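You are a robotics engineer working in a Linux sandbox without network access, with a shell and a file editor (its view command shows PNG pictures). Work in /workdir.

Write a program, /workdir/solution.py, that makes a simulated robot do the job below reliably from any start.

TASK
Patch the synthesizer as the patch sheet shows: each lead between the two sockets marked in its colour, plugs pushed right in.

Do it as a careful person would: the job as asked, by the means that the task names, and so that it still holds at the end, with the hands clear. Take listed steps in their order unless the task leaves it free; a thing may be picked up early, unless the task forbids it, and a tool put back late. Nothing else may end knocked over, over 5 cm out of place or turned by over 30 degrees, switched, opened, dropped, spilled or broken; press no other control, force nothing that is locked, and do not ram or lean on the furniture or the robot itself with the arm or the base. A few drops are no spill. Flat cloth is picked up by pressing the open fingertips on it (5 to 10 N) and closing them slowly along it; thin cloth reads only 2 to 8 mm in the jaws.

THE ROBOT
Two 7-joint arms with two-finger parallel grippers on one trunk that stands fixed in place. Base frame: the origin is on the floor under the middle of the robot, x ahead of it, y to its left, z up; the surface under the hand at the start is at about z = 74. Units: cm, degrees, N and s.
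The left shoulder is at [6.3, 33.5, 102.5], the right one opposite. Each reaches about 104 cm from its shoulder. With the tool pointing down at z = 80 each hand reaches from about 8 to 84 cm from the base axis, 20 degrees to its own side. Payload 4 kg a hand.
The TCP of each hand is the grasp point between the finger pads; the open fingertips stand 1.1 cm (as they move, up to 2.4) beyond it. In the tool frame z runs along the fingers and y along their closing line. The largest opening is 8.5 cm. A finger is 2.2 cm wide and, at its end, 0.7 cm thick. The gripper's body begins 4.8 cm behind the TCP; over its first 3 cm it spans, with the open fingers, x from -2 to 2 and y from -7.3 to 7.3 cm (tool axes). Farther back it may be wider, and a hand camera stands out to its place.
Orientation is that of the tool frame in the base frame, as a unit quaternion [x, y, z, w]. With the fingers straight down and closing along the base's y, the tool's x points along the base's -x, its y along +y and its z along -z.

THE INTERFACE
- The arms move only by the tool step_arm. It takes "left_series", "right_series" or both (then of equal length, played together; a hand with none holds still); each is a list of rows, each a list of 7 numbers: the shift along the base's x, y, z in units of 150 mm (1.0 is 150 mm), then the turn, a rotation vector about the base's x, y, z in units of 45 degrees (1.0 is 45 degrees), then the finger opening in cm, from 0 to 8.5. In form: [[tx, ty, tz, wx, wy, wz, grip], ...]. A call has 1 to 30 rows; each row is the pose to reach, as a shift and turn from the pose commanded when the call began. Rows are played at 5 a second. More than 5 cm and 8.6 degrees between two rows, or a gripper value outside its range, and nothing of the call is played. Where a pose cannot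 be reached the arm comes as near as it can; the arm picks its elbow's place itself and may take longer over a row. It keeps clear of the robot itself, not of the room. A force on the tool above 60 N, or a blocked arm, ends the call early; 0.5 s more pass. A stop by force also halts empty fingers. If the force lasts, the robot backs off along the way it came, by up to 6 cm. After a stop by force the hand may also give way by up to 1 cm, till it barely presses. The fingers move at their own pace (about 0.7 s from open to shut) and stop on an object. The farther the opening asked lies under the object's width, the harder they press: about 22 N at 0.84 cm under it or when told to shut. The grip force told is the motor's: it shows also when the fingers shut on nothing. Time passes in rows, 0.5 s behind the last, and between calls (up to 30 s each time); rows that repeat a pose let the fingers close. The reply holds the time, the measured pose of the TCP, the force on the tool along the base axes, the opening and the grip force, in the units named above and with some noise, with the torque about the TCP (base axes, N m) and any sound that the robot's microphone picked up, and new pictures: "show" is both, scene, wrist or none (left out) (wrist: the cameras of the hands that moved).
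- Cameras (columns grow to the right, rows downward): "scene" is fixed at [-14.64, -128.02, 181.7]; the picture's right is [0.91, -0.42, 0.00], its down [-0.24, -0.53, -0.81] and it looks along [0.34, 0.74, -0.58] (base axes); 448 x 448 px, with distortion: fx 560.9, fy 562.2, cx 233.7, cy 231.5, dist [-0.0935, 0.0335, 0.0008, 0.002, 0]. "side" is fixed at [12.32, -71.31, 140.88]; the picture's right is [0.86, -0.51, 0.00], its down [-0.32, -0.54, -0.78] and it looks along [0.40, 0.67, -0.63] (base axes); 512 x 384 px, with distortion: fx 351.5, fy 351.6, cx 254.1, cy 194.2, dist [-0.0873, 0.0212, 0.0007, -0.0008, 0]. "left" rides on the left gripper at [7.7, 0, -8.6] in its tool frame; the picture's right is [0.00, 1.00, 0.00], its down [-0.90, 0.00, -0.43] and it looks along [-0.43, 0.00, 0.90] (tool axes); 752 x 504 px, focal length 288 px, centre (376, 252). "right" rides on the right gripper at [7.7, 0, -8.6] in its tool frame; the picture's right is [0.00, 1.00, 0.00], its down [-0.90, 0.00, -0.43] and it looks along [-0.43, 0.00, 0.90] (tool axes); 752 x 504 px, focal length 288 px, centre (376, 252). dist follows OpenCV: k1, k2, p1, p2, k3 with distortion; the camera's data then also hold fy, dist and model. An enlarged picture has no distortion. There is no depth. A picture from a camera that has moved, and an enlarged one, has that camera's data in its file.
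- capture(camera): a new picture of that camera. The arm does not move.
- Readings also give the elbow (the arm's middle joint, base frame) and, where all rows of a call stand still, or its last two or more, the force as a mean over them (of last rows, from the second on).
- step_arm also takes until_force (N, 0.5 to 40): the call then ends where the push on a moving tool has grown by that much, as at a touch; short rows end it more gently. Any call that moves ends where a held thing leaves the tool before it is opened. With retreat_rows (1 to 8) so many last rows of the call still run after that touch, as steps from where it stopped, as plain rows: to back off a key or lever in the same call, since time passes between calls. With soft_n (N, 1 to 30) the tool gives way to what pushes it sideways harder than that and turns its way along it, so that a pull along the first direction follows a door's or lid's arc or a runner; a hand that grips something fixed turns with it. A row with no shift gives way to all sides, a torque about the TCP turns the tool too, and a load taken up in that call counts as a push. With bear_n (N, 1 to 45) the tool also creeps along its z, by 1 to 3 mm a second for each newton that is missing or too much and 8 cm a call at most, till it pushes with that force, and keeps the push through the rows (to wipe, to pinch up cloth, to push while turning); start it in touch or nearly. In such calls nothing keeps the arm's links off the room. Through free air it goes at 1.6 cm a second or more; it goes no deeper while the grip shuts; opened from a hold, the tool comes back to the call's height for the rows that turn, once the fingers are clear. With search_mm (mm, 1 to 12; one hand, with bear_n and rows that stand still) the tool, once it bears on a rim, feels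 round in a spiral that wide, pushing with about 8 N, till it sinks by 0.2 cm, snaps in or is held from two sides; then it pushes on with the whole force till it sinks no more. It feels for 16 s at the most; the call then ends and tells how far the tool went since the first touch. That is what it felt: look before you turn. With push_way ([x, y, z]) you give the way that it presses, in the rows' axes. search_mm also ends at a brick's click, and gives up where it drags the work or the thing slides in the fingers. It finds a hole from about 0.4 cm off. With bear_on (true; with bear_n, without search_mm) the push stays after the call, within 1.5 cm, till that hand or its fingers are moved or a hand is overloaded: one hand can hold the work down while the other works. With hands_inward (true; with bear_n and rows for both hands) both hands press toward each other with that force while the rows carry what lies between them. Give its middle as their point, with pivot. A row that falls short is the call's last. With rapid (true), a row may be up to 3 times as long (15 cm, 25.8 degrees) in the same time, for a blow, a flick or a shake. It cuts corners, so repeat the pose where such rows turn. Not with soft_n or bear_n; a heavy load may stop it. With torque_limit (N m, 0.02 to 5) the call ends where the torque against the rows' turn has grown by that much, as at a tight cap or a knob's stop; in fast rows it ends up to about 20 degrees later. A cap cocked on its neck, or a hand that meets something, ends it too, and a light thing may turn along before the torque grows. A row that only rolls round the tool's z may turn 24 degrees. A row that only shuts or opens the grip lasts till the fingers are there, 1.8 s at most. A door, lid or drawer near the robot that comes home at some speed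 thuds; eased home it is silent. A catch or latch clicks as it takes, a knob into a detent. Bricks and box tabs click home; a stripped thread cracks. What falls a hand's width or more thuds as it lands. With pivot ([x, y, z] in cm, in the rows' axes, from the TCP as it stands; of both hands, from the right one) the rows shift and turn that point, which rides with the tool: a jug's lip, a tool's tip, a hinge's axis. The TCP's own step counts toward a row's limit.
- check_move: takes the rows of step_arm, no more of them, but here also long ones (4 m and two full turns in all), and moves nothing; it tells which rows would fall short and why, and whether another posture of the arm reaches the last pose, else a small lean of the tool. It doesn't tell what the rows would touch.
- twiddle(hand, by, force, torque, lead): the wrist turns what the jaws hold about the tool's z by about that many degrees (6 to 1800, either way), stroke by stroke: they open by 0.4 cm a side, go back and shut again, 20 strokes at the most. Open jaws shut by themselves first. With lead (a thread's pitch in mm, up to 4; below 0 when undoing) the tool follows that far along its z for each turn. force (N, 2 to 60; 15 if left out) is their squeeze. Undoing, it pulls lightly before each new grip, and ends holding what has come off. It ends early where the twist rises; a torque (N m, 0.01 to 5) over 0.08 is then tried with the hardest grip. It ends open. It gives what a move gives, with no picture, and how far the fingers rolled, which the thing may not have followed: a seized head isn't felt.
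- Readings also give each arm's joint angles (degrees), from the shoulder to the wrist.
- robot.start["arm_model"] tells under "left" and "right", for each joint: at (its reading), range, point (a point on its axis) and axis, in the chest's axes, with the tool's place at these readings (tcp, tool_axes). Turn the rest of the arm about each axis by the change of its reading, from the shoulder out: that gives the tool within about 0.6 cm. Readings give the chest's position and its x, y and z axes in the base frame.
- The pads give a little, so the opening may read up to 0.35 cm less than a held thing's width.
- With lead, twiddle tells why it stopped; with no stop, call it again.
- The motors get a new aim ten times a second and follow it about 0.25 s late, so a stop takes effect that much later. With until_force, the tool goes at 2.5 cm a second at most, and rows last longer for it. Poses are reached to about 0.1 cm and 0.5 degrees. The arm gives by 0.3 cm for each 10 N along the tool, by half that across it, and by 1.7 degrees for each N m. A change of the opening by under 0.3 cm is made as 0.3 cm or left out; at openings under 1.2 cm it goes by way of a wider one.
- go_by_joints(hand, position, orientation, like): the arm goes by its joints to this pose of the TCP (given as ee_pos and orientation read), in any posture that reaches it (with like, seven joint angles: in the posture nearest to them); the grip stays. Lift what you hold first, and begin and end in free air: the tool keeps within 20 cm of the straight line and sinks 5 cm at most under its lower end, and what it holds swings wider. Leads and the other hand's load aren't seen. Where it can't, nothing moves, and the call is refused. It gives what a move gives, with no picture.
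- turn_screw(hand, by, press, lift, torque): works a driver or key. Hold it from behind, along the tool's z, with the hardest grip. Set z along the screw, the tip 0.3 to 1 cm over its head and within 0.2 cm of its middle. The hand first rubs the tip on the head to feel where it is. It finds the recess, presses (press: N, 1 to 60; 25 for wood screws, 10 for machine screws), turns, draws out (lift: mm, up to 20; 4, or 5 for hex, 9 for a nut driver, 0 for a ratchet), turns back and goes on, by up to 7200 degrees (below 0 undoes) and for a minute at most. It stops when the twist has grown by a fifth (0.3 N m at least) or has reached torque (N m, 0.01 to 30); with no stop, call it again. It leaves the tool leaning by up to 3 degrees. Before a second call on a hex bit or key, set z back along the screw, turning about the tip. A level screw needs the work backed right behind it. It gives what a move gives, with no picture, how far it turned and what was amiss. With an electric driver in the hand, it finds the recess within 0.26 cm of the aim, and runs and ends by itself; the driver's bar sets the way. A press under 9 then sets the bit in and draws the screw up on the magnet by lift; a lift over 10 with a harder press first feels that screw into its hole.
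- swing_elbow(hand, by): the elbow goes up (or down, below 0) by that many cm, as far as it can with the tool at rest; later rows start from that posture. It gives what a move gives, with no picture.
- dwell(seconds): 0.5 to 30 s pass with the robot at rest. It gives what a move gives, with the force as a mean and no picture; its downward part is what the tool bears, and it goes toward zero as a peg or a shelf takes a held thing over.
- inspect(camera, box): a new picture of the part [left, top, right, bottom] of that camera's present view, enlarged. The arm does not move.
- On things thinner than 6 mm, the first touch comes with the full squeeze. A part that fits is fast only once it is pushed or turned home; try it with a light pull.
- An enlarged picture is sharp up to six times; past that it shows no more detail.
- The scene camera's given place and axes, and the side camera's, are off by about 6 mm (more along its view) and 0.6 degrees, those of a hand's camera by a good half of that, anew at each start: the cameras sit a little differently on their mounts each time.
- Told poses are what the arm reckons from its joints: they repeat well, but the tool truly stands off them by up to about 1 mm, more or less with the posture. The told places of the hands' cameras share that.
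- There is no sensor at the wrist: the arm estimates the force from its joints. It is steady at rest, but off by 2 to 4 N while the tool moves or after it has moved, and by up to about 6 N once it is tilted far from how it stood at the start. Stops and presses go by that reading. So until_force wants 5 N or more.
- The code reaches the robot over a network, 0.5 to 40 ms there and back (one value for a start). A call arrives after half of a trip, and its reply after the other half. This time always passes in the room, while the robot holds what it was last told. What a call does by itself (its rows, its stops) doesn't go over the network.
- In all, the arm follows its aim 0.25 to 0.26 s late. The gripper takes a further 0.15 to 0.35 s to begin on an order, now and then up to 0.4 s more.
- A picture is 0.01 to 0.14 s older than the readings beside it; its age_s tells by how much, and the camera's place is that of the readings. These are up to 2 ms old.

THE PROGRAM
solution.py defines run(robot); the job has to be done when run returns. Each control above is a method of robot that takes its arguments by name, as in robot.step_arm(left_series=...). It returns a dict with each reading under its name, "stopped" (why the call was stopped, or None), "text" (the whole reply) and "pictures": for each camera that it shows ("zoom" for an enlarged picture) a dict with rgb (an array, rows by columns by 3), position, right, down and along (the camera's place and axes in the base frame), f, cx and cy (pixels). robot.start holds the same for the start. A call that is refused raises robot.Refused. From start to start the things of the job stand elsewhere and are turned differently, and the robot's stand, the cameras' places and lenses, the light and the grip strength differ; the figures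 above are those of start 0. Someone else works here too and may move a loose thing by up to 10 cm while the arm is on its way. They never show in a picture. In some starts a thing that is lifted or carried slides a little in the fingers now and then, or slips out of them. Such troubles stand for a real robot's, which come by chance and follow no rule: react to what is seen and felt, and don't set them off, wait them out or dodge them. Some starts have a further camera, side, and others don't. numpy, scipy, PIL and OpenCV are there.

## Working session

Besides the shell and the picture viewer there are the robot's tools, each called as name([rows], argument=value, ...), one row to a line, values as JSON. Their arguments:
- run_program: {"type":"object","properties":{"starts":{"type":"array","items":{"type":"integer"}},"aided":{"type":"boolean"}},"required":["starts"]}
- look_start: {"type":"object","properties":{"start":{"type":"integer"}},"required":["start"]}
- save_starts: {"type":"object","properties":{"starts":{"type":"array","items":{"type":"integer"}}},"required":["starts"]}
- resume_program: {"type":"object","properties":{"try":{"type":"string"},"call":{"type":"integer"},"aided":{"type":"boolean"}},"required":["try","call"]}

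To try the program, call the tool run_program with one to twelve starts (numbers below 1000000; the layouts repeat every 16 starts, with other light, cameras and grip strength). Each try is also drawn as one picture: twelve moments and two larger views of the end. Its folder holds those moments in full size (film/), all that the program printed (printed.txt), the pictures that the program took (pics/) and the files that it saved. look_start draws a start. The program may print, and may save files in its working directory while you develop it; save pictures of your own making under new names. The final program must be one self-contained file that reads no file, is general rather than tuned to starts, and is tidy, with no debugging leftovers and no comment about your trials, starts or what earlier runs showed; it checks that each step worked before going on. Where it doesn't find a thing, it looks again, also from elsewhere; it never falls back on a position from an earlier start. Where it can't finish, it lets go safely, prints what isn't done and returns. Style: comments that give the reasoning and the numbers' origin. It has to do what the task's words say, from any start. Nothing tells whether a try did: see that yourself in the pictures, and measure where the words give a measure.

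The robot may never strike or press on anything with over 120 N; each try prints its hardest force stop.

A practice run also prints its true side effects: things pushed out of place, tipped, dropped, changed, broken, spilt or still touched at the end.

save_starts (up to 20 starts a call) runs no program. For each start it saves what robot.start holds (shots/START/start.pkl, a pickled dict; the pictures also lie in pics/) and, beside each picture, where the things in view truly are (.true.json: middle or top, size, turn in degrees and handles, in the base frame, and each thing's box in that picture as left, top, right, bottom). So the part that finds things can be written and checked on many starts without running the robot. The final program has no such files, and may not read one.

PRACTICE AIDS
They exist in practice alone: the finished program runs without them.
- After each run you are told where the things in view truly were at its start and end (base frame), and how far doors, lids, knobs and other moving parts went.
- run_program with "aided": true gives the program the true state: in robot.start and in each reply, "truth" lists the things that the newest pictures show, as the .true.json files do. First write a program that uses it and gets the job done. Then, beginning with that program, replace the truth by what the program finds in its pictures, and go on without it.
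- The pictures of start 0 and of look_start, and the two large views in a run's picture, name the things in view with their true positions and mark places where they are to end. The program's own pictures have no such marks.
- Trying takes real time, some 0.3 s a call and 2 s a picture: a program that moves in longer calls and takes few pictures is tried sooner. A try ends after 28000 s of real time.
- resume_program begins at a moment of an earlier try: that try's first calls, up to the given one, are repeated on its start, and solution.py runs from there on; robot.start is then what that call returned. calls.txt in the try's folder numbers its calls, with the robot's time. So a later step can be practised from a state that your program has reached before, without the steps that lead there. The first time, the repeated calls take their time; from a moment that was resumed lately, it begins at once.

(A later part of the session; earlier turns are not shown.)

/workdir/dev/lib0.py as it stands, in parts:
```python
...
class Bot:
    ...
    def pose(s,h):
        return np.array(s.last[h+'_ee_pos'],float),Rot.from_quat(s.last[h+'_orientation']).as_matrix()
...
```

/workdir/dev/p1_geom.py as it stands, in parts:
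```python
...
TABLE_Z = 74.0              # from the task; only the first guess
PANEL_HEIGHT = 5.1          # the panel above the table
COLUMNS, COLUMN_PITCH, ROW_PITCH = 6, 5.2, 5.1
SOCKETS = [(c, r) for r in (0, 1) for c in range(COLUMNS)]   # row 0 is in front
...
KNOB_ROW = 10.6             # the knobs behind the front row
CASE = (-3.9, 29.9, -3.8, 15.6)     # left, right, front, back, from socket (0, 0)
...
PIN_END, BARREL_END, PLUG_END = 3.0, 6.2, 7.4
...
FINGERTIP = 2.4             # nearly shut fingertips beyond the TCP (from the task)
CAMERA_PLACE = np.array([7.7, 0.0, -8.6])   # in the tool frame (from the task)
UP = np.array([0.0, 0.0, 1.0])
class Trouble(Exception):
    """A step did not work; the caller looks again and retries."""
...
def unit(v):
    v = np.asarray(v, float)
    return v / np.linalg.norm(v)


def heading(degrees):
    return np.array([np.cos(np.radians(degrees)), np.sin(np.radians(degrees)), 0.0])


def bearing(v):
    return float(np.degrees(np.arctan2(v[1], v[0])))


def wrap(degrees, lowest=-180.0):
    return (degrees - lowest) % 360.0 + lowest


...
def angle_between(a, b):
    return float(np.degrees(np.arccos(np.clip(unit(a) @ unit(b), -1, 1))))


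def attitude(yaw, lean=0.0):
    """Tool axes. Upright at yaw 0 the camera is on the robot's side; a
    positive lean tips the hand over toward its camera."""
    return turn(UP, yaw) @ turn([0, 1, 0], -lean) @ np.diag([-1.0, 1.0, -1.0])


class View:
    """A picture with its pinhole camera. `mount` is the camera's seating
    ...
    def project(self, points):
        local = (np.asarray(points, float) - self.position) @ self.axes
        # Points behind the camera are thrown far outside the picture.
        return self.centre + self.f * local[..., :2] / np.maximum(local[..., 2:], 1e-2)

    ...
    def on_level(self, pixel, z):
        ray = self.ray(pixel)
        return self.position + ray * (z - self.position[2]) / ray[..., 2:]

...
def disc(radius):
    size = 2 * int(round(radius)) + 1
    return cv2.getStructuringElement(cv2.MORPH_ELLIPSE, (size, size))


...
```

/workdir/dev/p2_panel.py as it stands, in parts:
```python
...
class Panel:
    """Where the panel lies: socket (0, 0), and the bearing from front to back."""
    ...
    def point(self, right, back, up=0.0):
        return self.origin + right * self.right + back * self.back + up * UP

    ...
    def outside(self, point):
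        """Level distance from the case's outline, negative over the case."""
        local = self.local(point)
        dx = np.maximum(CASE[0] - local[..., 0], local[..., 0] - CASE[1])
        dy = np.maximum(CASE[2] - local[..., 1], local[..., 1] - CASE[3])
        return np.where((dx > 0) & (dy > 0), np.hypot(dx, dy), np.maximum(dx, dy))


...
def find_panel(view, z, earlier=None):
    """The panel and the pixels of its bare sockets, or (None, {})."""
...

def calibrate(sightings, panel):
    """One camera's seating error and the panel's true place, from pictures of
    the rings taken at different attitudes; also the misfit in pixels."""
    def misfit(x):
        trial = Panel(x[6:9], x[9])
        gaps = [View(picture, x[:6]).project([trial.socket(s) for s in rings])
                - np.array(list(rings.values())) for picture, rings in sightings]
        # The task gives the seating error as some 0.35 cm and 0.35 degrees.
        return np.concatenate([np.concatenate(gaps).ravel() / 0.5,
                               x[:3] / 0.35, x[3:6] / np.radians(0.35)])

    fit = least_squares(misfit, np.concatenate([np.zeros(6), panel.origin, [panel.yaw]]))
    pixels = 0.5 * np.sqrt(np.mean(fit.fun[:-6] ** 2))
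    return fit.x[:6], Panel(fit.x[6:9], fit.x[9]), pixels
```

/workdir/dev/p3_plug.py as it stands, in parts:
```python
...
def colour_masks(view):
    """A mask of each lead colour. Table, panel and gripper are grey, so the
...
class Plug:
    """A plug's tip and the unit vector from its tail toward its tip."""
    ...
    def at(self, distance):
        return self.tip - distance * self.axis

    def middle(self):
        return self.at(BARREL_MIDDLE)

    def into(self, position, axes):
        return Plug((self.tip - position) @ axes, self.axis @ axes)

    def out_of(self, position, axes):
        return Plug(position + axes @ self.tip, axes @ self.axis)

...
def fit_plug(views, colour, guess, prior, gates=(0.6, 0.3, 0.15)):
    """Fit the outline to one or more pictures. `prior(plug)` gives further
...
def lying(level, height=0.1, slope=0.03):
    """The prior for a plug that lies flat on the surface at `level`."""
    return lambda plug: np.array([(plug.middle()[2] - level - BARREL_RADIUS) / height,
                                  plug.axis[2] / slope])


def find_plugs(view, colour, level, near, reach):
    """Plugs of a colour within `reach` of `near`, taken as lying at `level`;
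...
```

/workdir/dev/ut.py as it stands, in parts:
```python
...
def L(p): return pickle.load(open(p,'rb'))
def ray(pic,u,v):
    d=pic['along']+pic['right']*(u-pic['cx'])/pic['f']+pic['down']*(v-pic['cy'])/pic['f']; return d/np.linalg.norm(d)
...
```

View /workdir/tmp/v.png

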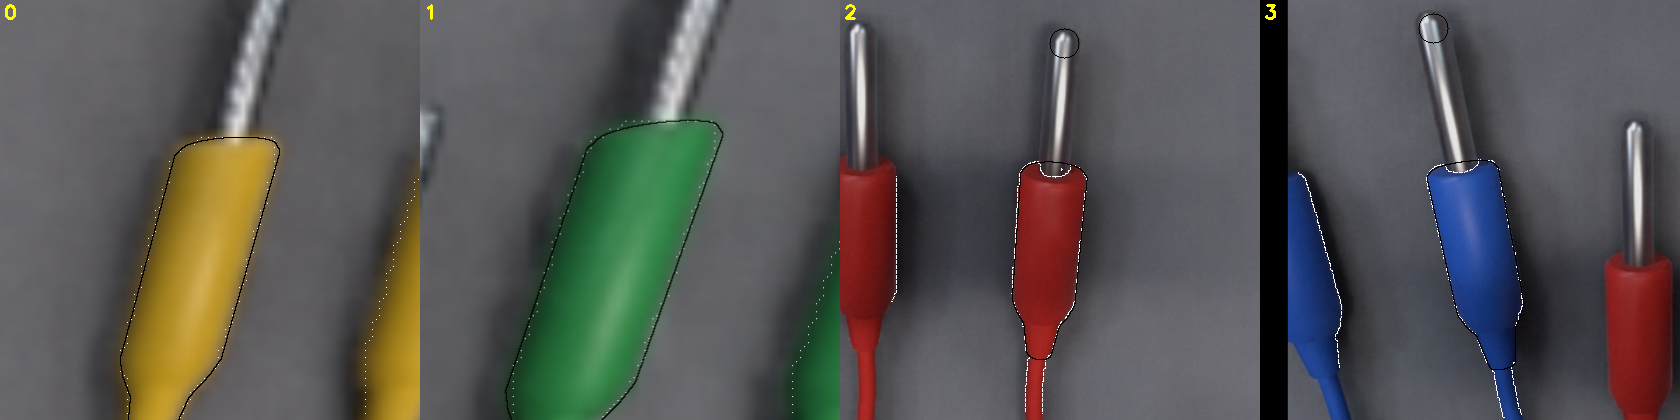

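```bash
cd /workdir/dev; cat > t3.py <<'E'
from ut import *
exec(open('p1_geom.py').read()+open('p2_panel.py').read()+open('p3_plug.py').read())
def dots(view):
    low=cv2.GaussianBlur(view.rgb.min(2).astype(np.float32),(0,0),.7)
    paper=cv2.morphologyEx(low,cv2.MORPH_CLOSE,disc(15))
    ink=((low<.6*paper)&(paper>60)).astype(np.uint8)
    ink=cv2.morphologyEx(ink,cv2.MORPH_OPEN,disc(4))
    n,lab,st,c=cv2.connectedComponentsWithStats(ink)
    return c[[k for k in range(1,n) if st[k,4]<500]]
for st,m,sel0 in((7,[-.26,-.11,1.0,-.1,-.56,.17],0),(3,[.4,-.51,-.05,-.34,-.21,-.2],0)):
    m=np.array(m); m[3:]=np.radians(m[3:])
    v0,v1=[View(L(f'/workdir/runs/005_start{st}/{n}.pkl')['pic'],m) for n in('L0','L1')]
    d1=dots(v1)
    # guess grid by hand from the montage
    g={7:[(944,517),(776,495),(769,570),(939,583)],3:[(904,143),(750,149),(752,211),(906,207)]}[st]
    g=np.array([((u-560)*752/560,(v%375)*752/560) for u,v in g]); g=np.array([d1[np.argmin(np.linalg.norm(d1-q,axis=1))] for q in g])
    for k in (1.0,):
        obj=np.array([[0,0,0],[26,0,0],[26,10.6,0],[0,10.6,0]],float)
        H=cv2.getPerspectiveTransform(g.astype(np.float32),obj[:,:2].astype(np.float32))
        q=cv2.perspectiveTransform(d1[None].astype(np.float32),H)[0]; print(q[(abs(q[:,0]-13)<15)&(abs(q[:,1]-5)<7)].round(1).tolist())
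        K=np.array([[288,0,376],[0,288,252],[0,0,1.]]); ok,rv,tv=cv2.solvePnP(obj,g,K,None,flags=cv2.SOLVEPNP_IPPE)
        R=v1.axes@cv2.Rodrigues(rv)[0]; o=v1.position+v1.axes@tv.ravel(); print(st,o,R.T)
    d0=dots(v0); P=o+obj@R.T; pp=v0.project(P); pp=np.array([d0[np.argmin(np.linalg.norm(d0-q,axis=1))] for q in pp])
    A=[]
    for a,b in zip(pp,g):
        M=np.zeros((3,3));r=np.zeros(3)
        for v,q in((v0,a),(v1,b)):
            d=unit(v.ray(q));N=np.eye(3)-np.outer(d,d);M+=N;r+=N@v.position
        A.append(np.linalg.solve(M,r))
    print(np.array(A),np.linalg.norm(A[0]-A[1]),np.linalg.norm(A[0]-A[3]))
    c={7:[(967,484),(753,450),(738,621),(957,630)],3:[(925,106),(728,116),(733,253),(930,253)]}[st]
    c=np.array([((u-560)*752/560,(v%375)*752/560) for u,v in c]); print(cv2.perspectiveTransform(c[None].astype(np.float32),H)[0])
E
python3 t3.py
```

```text
[[26.0, 0.0], [20.799999237060547, 0.0], [15.600000381469727, 0.0], [10.399999618530273, -0.0], [5.199999809265137, -0.0], [-0.0, 0.0], [26.0, 5.099999904632568], [20.799999237060547, 5.099999904632568], [15.600000381469727, 5.099999904632568], [10.399999618530273, 5.099999904632568], [5.199999809265137, 5.099999904632568], [-0.0, 5.099999904632568], [26.0, 10.600000381469727], [20.799999237060547, 10.600000381469727], [15.600000381469727, 10.600000381469727], [10.399999618530273, 10.600000381469727], [5.199999809265137, 10.600000381469727], [0.0, 10.600000381469727]]
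7 [61.57 34.12 86.9 ] [[-0.18 -0.98 -0.  ]
 [ 0.49 -0.09  0.87]
 [-0.85  0.16  0.5 ]]
[[ 67.54  37.99  81.46]
 [ 61.25   6.59  81.99]
 [ 51.64  10.19 102.89]
 [ 74.11  36.87  92.75]] 32.02454453683506 13.110334273610091
[[-3.42 -5.74]
 [29.56 -5.77]
 [29.47 17.89]
 [-3.74 17.73]]
[[0.0, 0.0], [5.199999809265137, -0.0], [10.399999618530273, 0.0], [15.600000381469727, 0.0], [20.799999237060547, 0.0], [26.0, -0.0], [-0.0, 5.099999904632568], [5.199999809265137, 5.099999904632568], [10.399999618530273, 5.099999904632568], [20.799999237060547, 5.099999904632568], [15.600000381469727, 5.099999904632568], [26.0, 5.099999904632568], [0.0, 10.600000381469727], [5.199999809265137, 10.600000381469727], [15.600000381469727, 10.600000381469727], [10.399999618530273, 10.600000381469727], [26.0, 10.600000381469727], [20.799999237060547, 10.600000381469727]]
3 [61.62 29.02 86.56] [[ 0.05 -1.    0.01]
 [ 0.51  0.03  0.86]
 [-0.86 -0.04  0.51]]
[[67.33 31.38 81.45]
 [56.4   9.23 93.66]
 [66.14  7.15 97.79]
 [74.15 31.91 92.53]] 27.553368088785454 13.019101085335869
[[-3.48 -5.82]
 [29.57 -5.9 ]
 [29.62 17.64]
 [-3.5  18.16]]
```

```bash
cd /workdir/dev; cat > p4_sheet.py <<'E'

# ---------------------------------------------------------------------------
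# The patch sheet
# ---------------------------------------------------------------------------
# The sheet draws the panel's sockets and knobs as dots, 1.23 times life size.
# It leans at 60 degrees with its lowest dots 7.5 cm above the table.
SHEET_SCALE, SHEET_SLOPE, SHEET_LOWEST_DOTS = 1.23, 60.0, 7.5
SHEET_EDGES = (-3.5, 29.6, -5.9, 18.0)      # left, right, bottom, top, in panel cm
DOTS = np.array([(c * COLUMN_PITCH, back) for back in (0, ROW_PITCH, KNOB_ROW)
                 for c in range(COLUMNS)])


class Sheet:
    """Where the sheet stands: the dot of socket (0, 0), and the bearing it leans to."""

    def __init__(self, origin, yaw):
        self.origin = np.array(origin, float)
        self.back = heading(yaw)
        self.right = heading(yaw - 90)
        slope = np.radians(SHEET_SLOPE)
        self.uphill = np.cos(slope) * self.back + np.sin(slope) * UP

    def points(self, places):
        return self.origin + SHEET_SCALE * np.asarray(places) @ np.array([self.right, self.uphill])

    def hides(self, view, point):
        """Whether the sheet covers the point's pixel, so that a blob there is print."""
        left, right, bottom, top = SHEET_EDGES
        corners = self.points([(left, bottom), (right, bottom), (right, top), (left, top)])
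        normal = np.cross(self.right, self.uphill)
        ray = point - view.position
        along = (self.origin - view.position) @ normal / (ray @ normal)
        met = view.position + along * ray - corners[0]
        return bool(along > 0 and 0 < met @ self.right < SHEET_SCALE * (right - left)
                    and 0 < met @ self.uphill < SHEET_SCALE * (top - bottom))


def find_dots(view, radius):
    """Centres of round spots of ink; lines and letters are too thin to stay."""
    weakest = cv2.GaussianBlur(view.rgb.min(2).astype(np.float32), (0, 0), 0.7)
    paper = cv2.morphologyEx(weakest, cv2.MORPH_CLOSE, disc(2 * radius))
    ink = ((weakest < 0.6 * paper) & (paper > 50)).astype(np.uint8)
    ink = cv2.morphologyEx(ink, cv2.MORPH_OPEN, disc(0.5 * radius))
    _, _, stats, centres = cv2.connectedComponentsWithStats(ink)
    area = stats[:, cv2.CC_STAT_AREA] / (np.pi * radius ** 2)
    return centres[(area > 0.3) & (area < 2.5)]


def read_sheet(view, table_z, distance):
    """The sheet and {colour: its two sockets}, or None if it is not read whole."""
    radius = 1.1 * view.f / distance
    dots = find_dots(view, radius)
    if len(dots) < len(SOCKETS):
        return None
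    pitch = SHEET_SCALE * COLUMN_PITCH
    low = view.on_level(dots, table_z + SHEET_LOWEST_DOTS)

    def nearest(pixels):
        gaps = np.linalg.norm(pixels[:, None] - dots[None], axis=2)
        return gaps.argmin(1), gaps.min(1)

    # Try each pair of dots as neighbours in the lowest row.
    best = (0, None)
    for i, j in itertools.permutations(range(len(dots)), 2):
        step = low[j] - low[i]
        if abs(np.linalg.norm(step) - pitch) < 0.7:
            for column in range(COLUMNS - 1):
                sheet = Sheet(low[i] - column * step, bearing(step) + 90)
                gaps = nearest(view.project(sheet.points(DOTS)))[1]
                score = np.clip(1 - gaps / (2 * radius), 0, 1).sum()
                best = max(best, (score, sheet), key=lambda pair: pair[0])
    if best[0] < 8:
        return None
    sheet = best[1]
    which, gaps = nearest(view.project(sheet.points(DOTS)))
    seen = gaps < 2 * radius
    mapping = cv2.findHomography(DOTS[seen], dots[which[seen]], cv2.RANSAC, 0.4 * radius)[0]
    if mapping is None:
        return None
    which, gaps = nearest(cv2.perspectiveTransform(DOTS[None], mapping)[0])
    seen = gaps < 0.5 * radius
    if not seen[:len(SOCKETS)].all() or seen[len(SOCKETS):].sum() < 4:
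        return None
    patch = {}
    for socket, (u, v) in zip(SOCKETS, np.round(dots[which]).astype(int)):
        half = max(1, int(radius / 3))
        for colour, mask in colour_masks(view).items():
            if mask[v - half:v + half + 1, u - half:u + half + 1].mean() > 0.6:
                patch.setdefault(colour, []).append(socket)
    if not patch or any(len(pair) != 2 for pair in patch.values()):
        return None
    ends = low[which[[0, COLUMNS - 1]]]
    return Sheet(ends[0], bearing(ends[1] - ends[0]) + 90), patch

E
cat > p5_hand.py <<'E'

# ---------------------------------------------------------------------------
# The hands
# ---------------------------------------------------------------------------
class Rig:
    """The robot with its newest readings."""

    def __init__(self, robot):
        self.robot = robot
        self.readings = robot.start

    def call(self, control, **arguments):
        try:
            reply = getattr(self.robot, control)(**arguments)
        except self.robot.Refused as refusal:
            raise Trouble(f"{control} was refused: {refusal}") from refusal
        if "left_ee_pos" in reply:
            self.readings = reply
        return reply


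class Hand:
    """One hand with its camera. The closing line always stays level, so a pose
    is a position, a yaw and a lean. The yaw is counted on through full turns,
    because the wrist has a stop."""

    def __init__(self, rig, name):
        self.rig, self.name = rig, name
        self.mount = np.zeros(6)
        self.grip = min(8.5, self.reading("gripper_width"))
        self.shoulder = np.array([6.3, 33.5 if name == "left" else -33.5, 102.5])
        last_joint = self.reading("joint angles")[6]
        self.last_yaw = (bearing(self.position - self.shoulder) + 180
                         + (-last_joint if name == "left" else last_joint))

    def reading(self, what):
        return self.rig.readings[f"{self.name}_{what}"]

    @property
    def position(self):
        return np.array(self.reading("ee_pos"), float)

    @property
    def axes(self):
        return Rotation.from_quat(self.reading("orientation")).as_matrix()

    @property
    def yaw(self):
        return wrap(bearing(self.axes[:, 1]) - 90, self.last_yaw - 180)

    @property
    def lean(self):
        return float(np.degrees(np.arctan2(self.axes[:, 2] @ heading(self.yaw), -self.axes[2, 2])))

    @property
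    def opening(self):
        return self.reading("gripper_width")

    def wound(self, yaw, position):
        """`yaw` counted so that the wrist can take it at `position`. Its stop
        lies where the camera stands between the hand and the shoulder."""
        return wrap(yaw, bearing(np.asarray(position) - self.shoulder))

    def play(self, rows, **options):
        rows = [[float(value) for value in row] for row in rows]
        reply = self.rig.call("step_arm", **{f"{self.name}_series": rows}, **options)
        self.last_yaw = self.yaw
        return reply

    def move(self, position=None, yaw=None, lean=None, pace=3.0, touch=None):
        """Go straight to a pose at `pace` cm a row at most. With `touch` (N)
        the move may end at a contact, and then False is returned."""
        start = np.array([*self.position, self.yaw, self.lean])
        goal = np.array([*(start[:3] if position is None else position),
                         start[3] if yaw is None else yaw, start[4] if lean is None else lean])
        # Rows may be 8.6 degrees apart. The ends are eased to keep a hanging
        # plug from swinging, which makes the middle 1.5 times as fast.
        count = int(np.ceil(1.5 * max(np.linalg.norm(goal[:3] - start[:3]) / pace,
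                                      np.linalg.norm(goal[3:] - start[3:]) / 7.5, 0.5)))
        share = np.arange(1, count + 1) / count
        poses = start + np.outer(share ** 2 * (3 - 2 * share), goal - start)
        options = {"until_force": touch} if touch else {}
        # 22 rows turn by less than half a turn, so the rotation vectors do not flip.
        for part in np.array_split(poses, -(-count // 22)):
            here, axes = self.position, self.axes
            reply = self.play([[*(pose[:3] - here) / 15,
                                *Rotation.from_matrix(attitude(*pose[3:]) @ axes.T)
                                .as_rotvec(degrees=True) / 45, self.grip] for pose in part],
                              **options)
            if reply["stopped"]:
                if touch and "force" in str(reply["stopped"]):
                    return False
                raise Trouble(f"the {self.name} hand was stopped: {reply['stopped']}")
        gap = np.linalg.norm(self.position - goal[:3])
        if gap > 1.0 or max(abs(self.yaw - goal[3]), abs(self.lean - goal[4])) > 4:
            raise Trouble(f"the {self.name} hand fell short of {goal.round(1)}")
        return True

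    def shift(self, by, **options):
        return self.move(self.position + by, **options)

    def set_grip(self, opening):
        """Five resting rows cover the gripper's delay and its travel."""
        self.grip = opening
        self.play([[0, 0, 0, 0, 0, 0, opening]] * 5)
        return self.opening

    def raise_elbow(self):
        """Undo the elbow's drift: on top it is far from its stops and the room."""
        self.rig.call("swing_elbow", hand=self.name, by=20)

    def place_for(self, point, height, yaw, lean=0.0, ahead=0.0):
        """The TCP that puts the camera `height` above a point and `ahead` short of it."""
        return point + height * UP - ahead * heading(yaw) - attitude(yaw, lean) @ CAMERA_PLACE

    def look(self):
        return View(self.rig.call("capture", camera=self.name)["pictures"][self.name], self.mount)

    def look_closely(self, point, radius):
        """An enlarged picture of `radius` cm round a point."""
        camera = self.position + self.axes @ CAMERA_PLACE
        # The camera's axes and lens in the tool frame, from the task.
        right, down, along = ((point - camera) @ self.axes) @ np.array(
            [[0, -0.9, -0.43], [1, 0, 0], [0, -0.43, 0.9]])
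        along = max(along, 1.0)
        half = np.clip(288 * radius / along, 42, 250)
        u = np.clip(376 + 288 * right / along, 1.3 * half, 752 - 1.3 * half)
        v = np.clip(252 + 288 * down / along, half, 504 - half)
        box = [int(u - 1.3 * half), int(v - half), int(u + 1.3 * half), int(v + half)]
        return View(self.rig.call("inspect", camera=self.name, box=box)["pictures"]["zoom"],
                    self.mount)

E
cat > hooks.py <<'E'

# ======== development hooks (not part of the final program) ========
import time as _time, pickle as _pickle, inspect as _inspect
np.set_printoptions(precision=2, suppress=True, linewidth=200)
_log=open('log.txt','w'); _n=[0]; _truth={}; _rig=[None]
def LOG(*a):
    print(*a,file=_log,flush=True)
_call=Rig.call
def _where():
    return '>'.join(f.function for f in _inspect.stack()[2:7][::-1] if f.function not in('call','play','_logged','<module>','<listcomp>'))
def _logged(self,control,**kw):
    _rig[0]=self
    r=_call(self,control,**kw); _n[0]+=1
    for t in r.get('truth') or []:
        pass
    if 'truth' in r and r.get('pictures'): _truth['now']=r['truth']
    if control in('capture','inspect'):
        LOG(f'#{_n[0]} PIC {kw.get("camera")} {_where()}')
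    elif 'left_ee_pos' in r:
        h=kw.get('hand') or ('left' if 'left_series' in kw else 'right')
        extra=r['text'].split('\n'); extra=[l for l in extra if not l.startswith(('left_','right_','chest','time_s'))]
        R=Rotation.from_quat(r[h+'_orientation']).as_matrix(); yw=bearing(R[:,1])-90
        LOG(f'#{_n[0]} t={r["time_s"]:.0f} {control[:5]} {h[0]} {_where()} p={np.array(r[h+"_ee_pos"])} y={wrap(yw):.0f} l={np.degrees(np.arctan2(R[:,2]@heading(yw),-R[2,2])):.0f} F={r[h+"_ft_force"]} w={r[h+"_gripper_width"]} q={np.round(r[h+"_joint angles"]).astype(int).tolist()} el={np.round(r[h+"_elbow"]).astype(int).tolist()}',' | '.join(extra))
    return r
Rig.call=_logged
def TRUTH(colour,plug=None):
    for t in _truth.get('now',[]):
        if t['name']==colour+' plug':
            if plug is None: LOG('   true',t['centre'],t.get('yaw'),t.get('tilt'))
            elif np.linalg.norm(plug.at(3.7)-t['centre'])<2: LOG('   true',t['centre'],t.get('yaw'),t.get('tilt'),'err',plug.at(3.7)-t['centre'],'est tilt %.1f bearing %.0f'%(angle_between(plug.axis,-UP),bearing(plug.axis)))
def SNAP(P,half=70,cam='side'):
    rb=_rig[0].robot
    if cam not in rb.start['pictures']: cam='scene'
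    pic=rb.start['pictures'][cam]; v=View(pic); u=v.project(P); H,W=pic['rgb'].shape[:2]
    u=np.clip(u,[half*1.3,half],[W-half*1.3,H-half])
    _rig[0].call('inspect',camera=cam,box=[int(u[0]-half*1.3),int(u[1]-half),int(u[0]+half*1.3),int(u[1]+half)])
E
cat > t4.py <<'E'
from ut import *
exec(''.join(open(f).read() for f in ['p1_geom.py','p2_panel.py','p3_plug.py','p4_sheet.py']))
for st in (3,7,11,20):
    r=read_sheet(View(L(f'/workdir/runs/005_start{st}/L1.pkl')['pic']),74,45)
    print(st,r and (r[0].origin,bearing(r[0].back),r[1]))
E
python3 t4.py
```

```text
3 (array([67.83, 31.18, 81.5 ]), 3.4375315082060496, {'red': [(0, 0), (4, 1)], 'yellow': [(1, 0), (2, 1)], 'green': [(2, 0), (3, 1)], 'blue': [(3, 0), (5, 1)], 'purple': [(4, 0), (5, 0)]})
7 (array([67.16, 38.97, 81.5 ]), -10.124880608549873, {'red': [(0, 0), (4, 1)], 'yellow': [(1, 0), (2, 1)], 'green': [(2, 0), (3, 1)], 'blue': [(3, 0), (5, 1)], 'purple': [(4, 0), (5, 0)]})
11 (array([77.11, 26.19, 81.5 ]), -6.264250574405494, {'red': [(0, 0), (4, 1)], 'yellow': [(1, 0), (2, 1)], 'green': [(2, 0), (3, 1)], 'blue': [(3, 0), (5, 1)], 'purple': [(4, 0), (5, 0)]})
20 (array([67.99, 25.57, 81.5 ]), -3.1816994794406526, {'red': [(0, 0), (4, 1)], 'yellow': [(1, 0), (2, 1)], 'green': [(2, 0), (3, 1)], 'blue': [(3, 0), (5, 1)], 'purple': [(4, 0), (5, 0)]})
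```

```bash
cd /workdir/dev; python3 - <<'E'
s=open('p5_hand.py').read()
a=s.index('    def play(self, rows'); b=s.index('    def shift(self')
s=s[:a]+'''    def pose(self, position=None, yaw=None, lean=None):
        """Five numbers; what is left out stays as it is."""
        return np.array([*(self.position if position is None else position),
                         self.yaw if yaw is None else yaw, self.lean if lean is None else lean])

    def rows_to(self, poses):
        here, axes = self.position, self.axes
        turns = [Rotation.from_matrix(attitude(*pose[3:]) @ axes.T) for pose in poses]
        return [[*(pose[:3] - here) / 15, *rotation.as_rotvec(degrees=True) / 45, self.grip]
                for pose, rotation in zip(poses, turns)]

    def move(self, position=None, yaw=None, lean=None, **options):
        return self.rig.move({self: self.pose(position, yaw, lean)}, **options)

'''+s[b:]
s=s.replace('''        self.play([[0, 0, 0, 0, 0, 0, opening]] * 5)
        return self.opening
''','''        self.rest(5)
        return self.opening

    def rest(self, count, **options):
        return self.rig.play({self: [[0, 0, 0, 0, 0, 0, self.grip]] * count}, **options)
''')
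s=s.replace('''        return reply


class Hand''','''        return reply

    def play(self, rows, **options):
        series = {f"{hand.name}_series": np.array(own, float).tolist()
                  for hand, own in rows.items()}
        reply = self.call("step_arm", **series, **options)
        for hand in rows:
            hand.last_yaw = hand.yaw
        return reply

    def move(self, goals, pace=3.0, touch=None):
        """Take one hand or both straight to their poses, at `pace` cm a row at
        most. With `touch` (N) a contact may end the move; then False is returned."""
        ways = {hand: (hand.pose(), goal - hand.pose()) for hand, goal in goals.items()}
        # Rows may be 8.6 degrees apart. The ends are eased to keep a hanging
        # plug from swinging, which makes the middle 1.5 times as fast.
        count = max(int(1.5 * max(np.linalg.norm(way[:3]) / pace, np.linalg.norm(way[3:]) / 7.5)) + 1
                    for _, way in ways.values())
        share = np.arange(1, count + 1) / count
        options = {"until_force": touch} if touch else {}
        # 22 rows turn by less than half a turn, so the rotation vectors do not flip.
        for part in np.array_split(share ** 2 * (3 - 2 * share), -(-count // 22)):
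            reply = self.play({hand: hand.rows_to(start + np.outer(part, way))
                               for hand, (start, way) in ways.items()}, **options)
            if reply["stopped"]:
                if touch:
                    return False
                raise Trouble(f"a move was stopped: {reply['stopped']}")
        for hand, goal in goals.items():
            gap = hand.pose() - goal
            if np.linalg.norm(gap[:3]) > 1.0 or abs(gap[3:]).max() > 4:
                raise Trouble(f"the {hand.name} hand fell short of {goal.round(1)}")
        return True


class Hand''')
open('p5_hand.py','w').write(s)
s=open('p2_panel.py').read()
a=s.index('def calibrate(')
s=s[:a]+'''def calibrate(sightings, panel, doubt):
    """One camera's seating error and the panel's true place, from pictures of
    the rings taken at different attitudes; also the misfit in pixels. `doubt`
    tells how far the given panel may be off (x, y, z, yaw)."""
    start = np.concatenate([np.zeros(6), panel.origin, [panel.yaw]])
    # The task gives the seating error as some 0.35 cm (more along the view) and 0.35 degrees.
    spread = np.concatenate([[0.35, 0.35, 0.6], np.radians([0.35] * 3), doubt])

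    def misfit(x):
        trial = Panel(x[6:9], x[9])
        gaps = [View(picture, x[:6]).project([trial.socket(s) for s in rings])
                - np.array(list(rings.values())) for picture, rings in sightings]
        # The arm's own error of 0.1 cm shifts all rings of a picture alike, so
        # each counts as good to 1.5 pixels only.
        return np.concatenate([np.concatenate(gaps).ravel() / 1.5, (x - start) / spread])

    fit = least_squares(misfit, start)
    pixels = 1.5 * np.sqrt(np.mean(fit.fun[:-10] ** 2))
    return fit.x[:6], Panel(fit.x[6:9], fit.x[9]), pixels

'''
open('p2_panel.py','w').write(s)
E
cat > p6_task.py <<'E'

GRIP_ON_PIN = 1.35
GRIP_ON_BARREL = 4.9
SLANT = 20.0
HANDING_LEAN = 45.0


class Job:
    def __init__(self, robot):
        self.rig = Rig(robot)
        self.left, self.right = Hand(self.rig, "left"), Hand(self.rig, "right")
        self.table = TABLE_Z
        self.panel = self.sheet = None
        self.patch = {}
        self.plugged = {}
        self.held = {}

    def aim(self, hand, point, yaw, lean, distance):
        slope = np.radians(lean + 12)
        place = hand.place_for(point, distance * np.cos(slope), yaw, lean, distance * np.sin(slope))
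        hand.move(place, hand.wound(yaw, place), lean)

    def sight(self, hand, attitudes, doubt):
        sightings = []
        for yaw, lean, distance in attitudes:
            self.aim(hand, self.panel.point(13, 2.5), self.panel.yaw + yaw, lean, distance)
            view = hand.look()
            panel, rings = find_panel(view, self.panel.origin[2], self.panel)
            LOG('  sight', panel and panel.score, len(rings))
            if len(rings) >= 6:
                sightings.append((view.picture, rings))
        hand.mount, panel, misfit = calibrate(sightings, self.panel, doubt)
        LOG('  mount', hand.name, hand.mount.round(5).tolist(), panel.origin, panel.yaw, misfit)
        return panel

    def survey(self):
        left, right = self.left, self.right
        left.move([*left.position[:2], 113])
        left.move([42, 22, 113], left.wound(0, [42, 22, 113]), 0)
        self.panel, _ = find_panel(left.look(), self.table + PANEL_HEIGHT)
        left.move([*self.panel.middle()[:2] + (3, -3), 108], lean=35)
        self.sheet, self.patch = read_sheet(left.look(), self.table, 45)
        LOG(self.patch)
        left.grip = 0
        left.move(self.panel.point(2.5 * COLUMN_PITCH, ROW_PITCH / 2, 12), 90, 0)
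        left.shift(-8 * UP)
        left.shift(-3 * UP, pace=0.15, touch=5)
        LOG('  touch', left.position[2] - FINGERTIP)
        self.panel.origin[2] = left.position[2] - FINGERTIP
        self.table = self.panel.origin[2] - PANEL_HEIGHT
        left.grip = 8.5
        left.shift(12 * UP)
        self.panel = self.sight(left, [(45, -10, 32), (90, 25, 28), (180, 0, 24), (225, 15, 30)], [3, 3, 0.05, 3])
        left.move(self.panel.point(0, 5, 38), 120, 0)
        right.move([*right.position[:2], 108])
        self.sight(right, [(90, 25, 30), (150, 20, 26)], [0.1, 0.1, 0.1, 0.1])

    def station(self):
        return np.array([np.clip(self.panel.middle()[0], 40, 50), self.panel.point(CASE[1], 5)[1] - 17, self.table + 42])

    def pick(self, colour):
        right = self.right
        area = self.station() * (1, 1, 0) + (0, -10, self.table)
        right.grip = 8.5
        self.aim(right, area, 180, -5, 42)
        right.raise_elbow()
        view = right.look()
        found = [(s, p) for s, p in find_plugs(view, colour, self.table, area, 35) if not self.sheet.hides(view, p.middle()) and self.panel.outside(p.middle()) > 0]
        LOG('  found', [(round(s, 2), p.tip, round(bearing(p.axis))) for s, p in found])
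        plug = max(found, key=lambda f: f[0])[1]
        yaw = right.wound(bearing(-plug.axis), plug.tip)
        right.grip = 2.2
        views = []
        for side in (-5, 5):
            right.move(plug.at(GRIP_ON_PIN) + 19 * UP + side * heading(yaw + 90), yaw, 0)
            views.append(right.look_closely(plug.middle(), 6))
        plug, score = fit_plug(views, colour, plug, lying(self.table, 1.0, 0.3), gates=(1.0, 0.5, 0.25, 0.12))
        LOG('  plug', plug.tip, plug.axis, score); TRUTH(colour, plug)
        yaw = wrap(bearing(-plug.axis), yaw - 180)
        place = plug.at(GRIP_ON_PIN)
        place[2] = self.table + FINGERTIP + 0.15
        right.move(place + 2.5 * UP, yaw, 0)
        right.move(place, pace=0.5, touch=6)
        right.set_grip(0)
        self.held[right] = plug.into(right.position, right.axes)
        right.shift(6 * UP)
        right.move([*right.position[:2] - (3, 0), self.table + 38])

    def hand_over(self, colour):
        left, right = self.left, self.right
        plug = self.held[right].out_of(right.position, right.axes)

        def taking(plug):
            lean = SLANT - np.degrees(np.arctan2(-plug.axis @ heading(right.yaw), -plug.axis[2]))
            yaw = left.wound(right.yaw, plug.tip)
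            return plug.at(GRIP_ON_BARREL) - 1.2 * attitude(yaw, lean)[:, 2], yaw, lean

        place, yaw, lean = taking(plug)
        left.grip = 4.0
        left.move(place - 9 * attitude(yaw, lean)[:, 2], yaw, lean)
        view = left.look_closely(plug.middle(), 5)
        guess = plug
        def prior(p):
            own = p.into(right.position, right.axes)
            return np.array([*(p.at(GRIP_ON_PIN) - guess.at(GRIP_ON_PIN)) / 0.3, own.axis[1] / 0.05, own.axis[2] / 0.3])
        plug, score = fit_plug([view], colour, plug, prior, gates=(1.0, 0.5, 0.25, 0.12))
        LOG('  handing', plug.tip - guess.tip, angle_between(plug.axis, guess.axis), score); TRUTH(colour, plug)
        place, yaw, lean = taking(plug)
        left.move(place - 3 * attitude(yaw, lean)[:, 2], yaw, lean)
        left.move(place, pace=0.7, touch=7)
        left.set_grip(0)
        right.set_grip(2.5)
        right.shift(-6 * right.axes[:, 2])
        del self.held[right]
        self.held[left] = plug.into(left.position, left.axes)
        self.measure_grip(colour)

    def measure_grip(self, colour):
        left = self.left
        guess = self.held[left].out_of(left.position, left.axes)
        view = left.look_closely(guess.at(3.7), 4)
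        def prior(p):
            own = p.into(left.position, left.axes)
            return np.array([*(p.middle() - guess.middle()) / 1.0, own.axis[1] / 0.05, own.middle()[1] / 0.3])
        plug, score = fit_plug([view], colour, guess, prior, gates=(0.6, 0.3, 0.15, 0.08))
        self.held[left] = plug.into(left.position, left.axes)
        LOG('  grip', self.held[left].tip, self.held[left].axis, score); TRUTH(colour, plug)

    def catch(self, colour):
        left, right = self.left, self.right
        station = self.station()
        left.move(station + (0, 6, 1), 200, -20)
        own = self.held[left].out_of(left.position, left.axes)
        guess = Plug(own.at(PLUG_END) + 3.5 * heading(left.yaw) - 35 * UP, -UP)
        right.grip = 4
        right.move(guess.at(GRIP_ON_PIN) - 14 * heading(90) + 12 * UP, 90, 60)
        for side in (-4, 4):
            right.move(guess.at(GRIP_ON_PIN) - 11 * heading(90) + (side, 0, 1), 90, 90)
            right.look_closely(guess.middle(), 8); TRUTH(colour)
        for k in range(4):
            right.rest(2)
            right.look_closely(guess.middle(), 8); TRUTH(colour)
        LOG(guess.at(3.7))
        SNAP(station - 15 * UP, 150)


def run(robot):
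    job = Job(robot)
    job.survey()
    job.pick("yellow")
    job.right.move(job.station(), 90, HANDING_LEAN)
    job.hand_over("yellow")
    job.catch("yellow")
E
cat > build.sh <<'E'
cd /workdir/dev; cat p1_geom.py p2_panel.py p3_plug.py p4_sheet.py p5_hand.py hooks.py p6_task.py $1 > ../solution.py; python3 -m py_compile ../solution.py
E
sh build.sh
```

```text
(no output)
```

run_program(starts=[0], aided=true)

```text
start 0: the program crashed; ended at 83 s after 40 calls; force stops 0; side effects: yellow lead b is still touched; picture: runs/006_start0/film.png
truly, at the start (base frame, cm): red patch lead middle [54.5, -33.8, 74.4]; red plug middle [43.3, -35.6, 74.7], turned -92.0 degrees; red plug middle [43.5, -31.7, 74.7], turned 88.0 degrees; yellow patch lead middle [48.7, -15.0, 74.3]; yellow plug middle [37.6, -17.0, 74.7], turned -90.0 degrees; yellow plug middle [37.6, -13.0, 74.7], turned 90.0 degrees; green patch lead middle [45.9, -7.5, 74.3]; green plug middle [34.8, -9.7, 74.7], turned -89.0 degrees; green plug middle [34.7, -5.8, 74.7], turned 92.0 degrees; blue patch lead middle [52.6, -40.5, 74.3]; blue plug middle [41.6, -42.9, 74.7], turned -86.0 degrees; blue plug middle [41.4, -39.0, 74.7], turned 94.0 degrees; purple patch lead middle [55.0, -20.9, 74.3]; purple plug middle [44.4, -24.6, 74.7], turned -81.0 degrees; purple plug middle [43.7, -20.7, 74.7], turned 99.0 degrees; synthesizer amp knob middle [46.8, 5.2, 80.0], turned to 135.0 degrees (shut 0.0, open 270.0)
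truly, at the end (base frame, cm): red patch lead middle [54.5, -33.8, 74.4]; red plug middle [43.3, -35.6, 74.7], turned -92.0 degrees; red plug middle [43.5, -31.7, 74.7], turned 88.0 degrees; yellow patch lead middle [32.1, -20.3, 101.5]; yellow plug middle [30.4, -19.1, 82.5], turned 40.0 degrees; yellow plug middle [37.4, -15.1, 113.0], turned -137.0 degrees; green patch lead middle [45.9, -7.5, 74.3]; green plug middle [34.8, -9.7, 74.7], turned -89.0 degrees; green plug middle [34.7, -5.8, 74.7], turned 92.0 degrees; blue patch lead middle [52.6, -40.5, 74.3]; blue plug middle [41.6, -42.9, 74.7], turned -86.0 degrees; blue plug middle [41.4, -39.0, 74.7], turned 94.0 degrees; purple patch lead middle [55.0, -20.9, 74.3]; purple plug middle [44.4, -24.6, 74.7], turned -81.0 degrees; purple plug middle [43.7, -20.7, 74.7], turned 99.0 degrees; synthesizer clock knob middle [54.5, 30.6, 80.0], turned to 135.0 degrees (shut 0.0, open 270.0)
truly, parts that move: synthesizer amp knob turns from 0 (shut) to 270 (open) degrees: 135 at the start, 135 to 135 on the way, 135 at the end; synthesizer tone knob turns from 0 (shut) to 270 (open) degrees: 135 at the start, 135 to 135 on the way, 135 at the end; synthesizer filter knob turns from 0 (shut) to 270 (open) degrees: 135 at the start, 135 to 135 on the way, 135 at the end; synthesizer envelope knob turns from 0 (shut) to 270 (open) degrees: 135 at the start, 135 to 135 on the way, 135 at the end; synthesizer clock knob turns from 0 (shut) to 270 (open) degrees: 135 at the start, 135 to 135 on the way, 135 at the end
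Traceback (most recent call last):
  File "solution.py", line 585, in call
    reply = getattr(self.robot, control)(**arguments)
Refused: row 1 steps farther than a row can; nothing moved

The above exception was the direct cause of the following exception:

Traceback (most recent call last):
  File "solution.py", line 904, in run
    job.right.move(job.station(), 90, HANDING_LEAN)
    ~~~~~~~~~~~~~~^^^^^^^^^^^^^^^^^^^^^^^^^^^^^^^^^
  File "solution.py", line 679, in move
    return self.rig.move({self: self.pose(position, yaw, lean)}, **options)
           ~~~~~~~~~~~~~^^^^^^^^^^^^^^^^^^^^^^^^^^^^^^^^^^^^^^^^^^^^^^^^^^^
  File "solution.py", line 612, in move
    reply = self.play({hand: hand.rows_to(start + np.outer(part, way))
  File "solution.py", line 595, in play
    reply = self.call("step_arm", **series, **options)
  File "solution.py", line 730, in _logged
    r=_call(self,control,**kw); _n[0]+=1
  File "solution.py", line 587, in call
    raise Trouble(f"{control} was refused: {refusal}") from refusal
<run_path>.Trouble: step_arm was refused: row 1 steps farther than a row can; nothing moved
```

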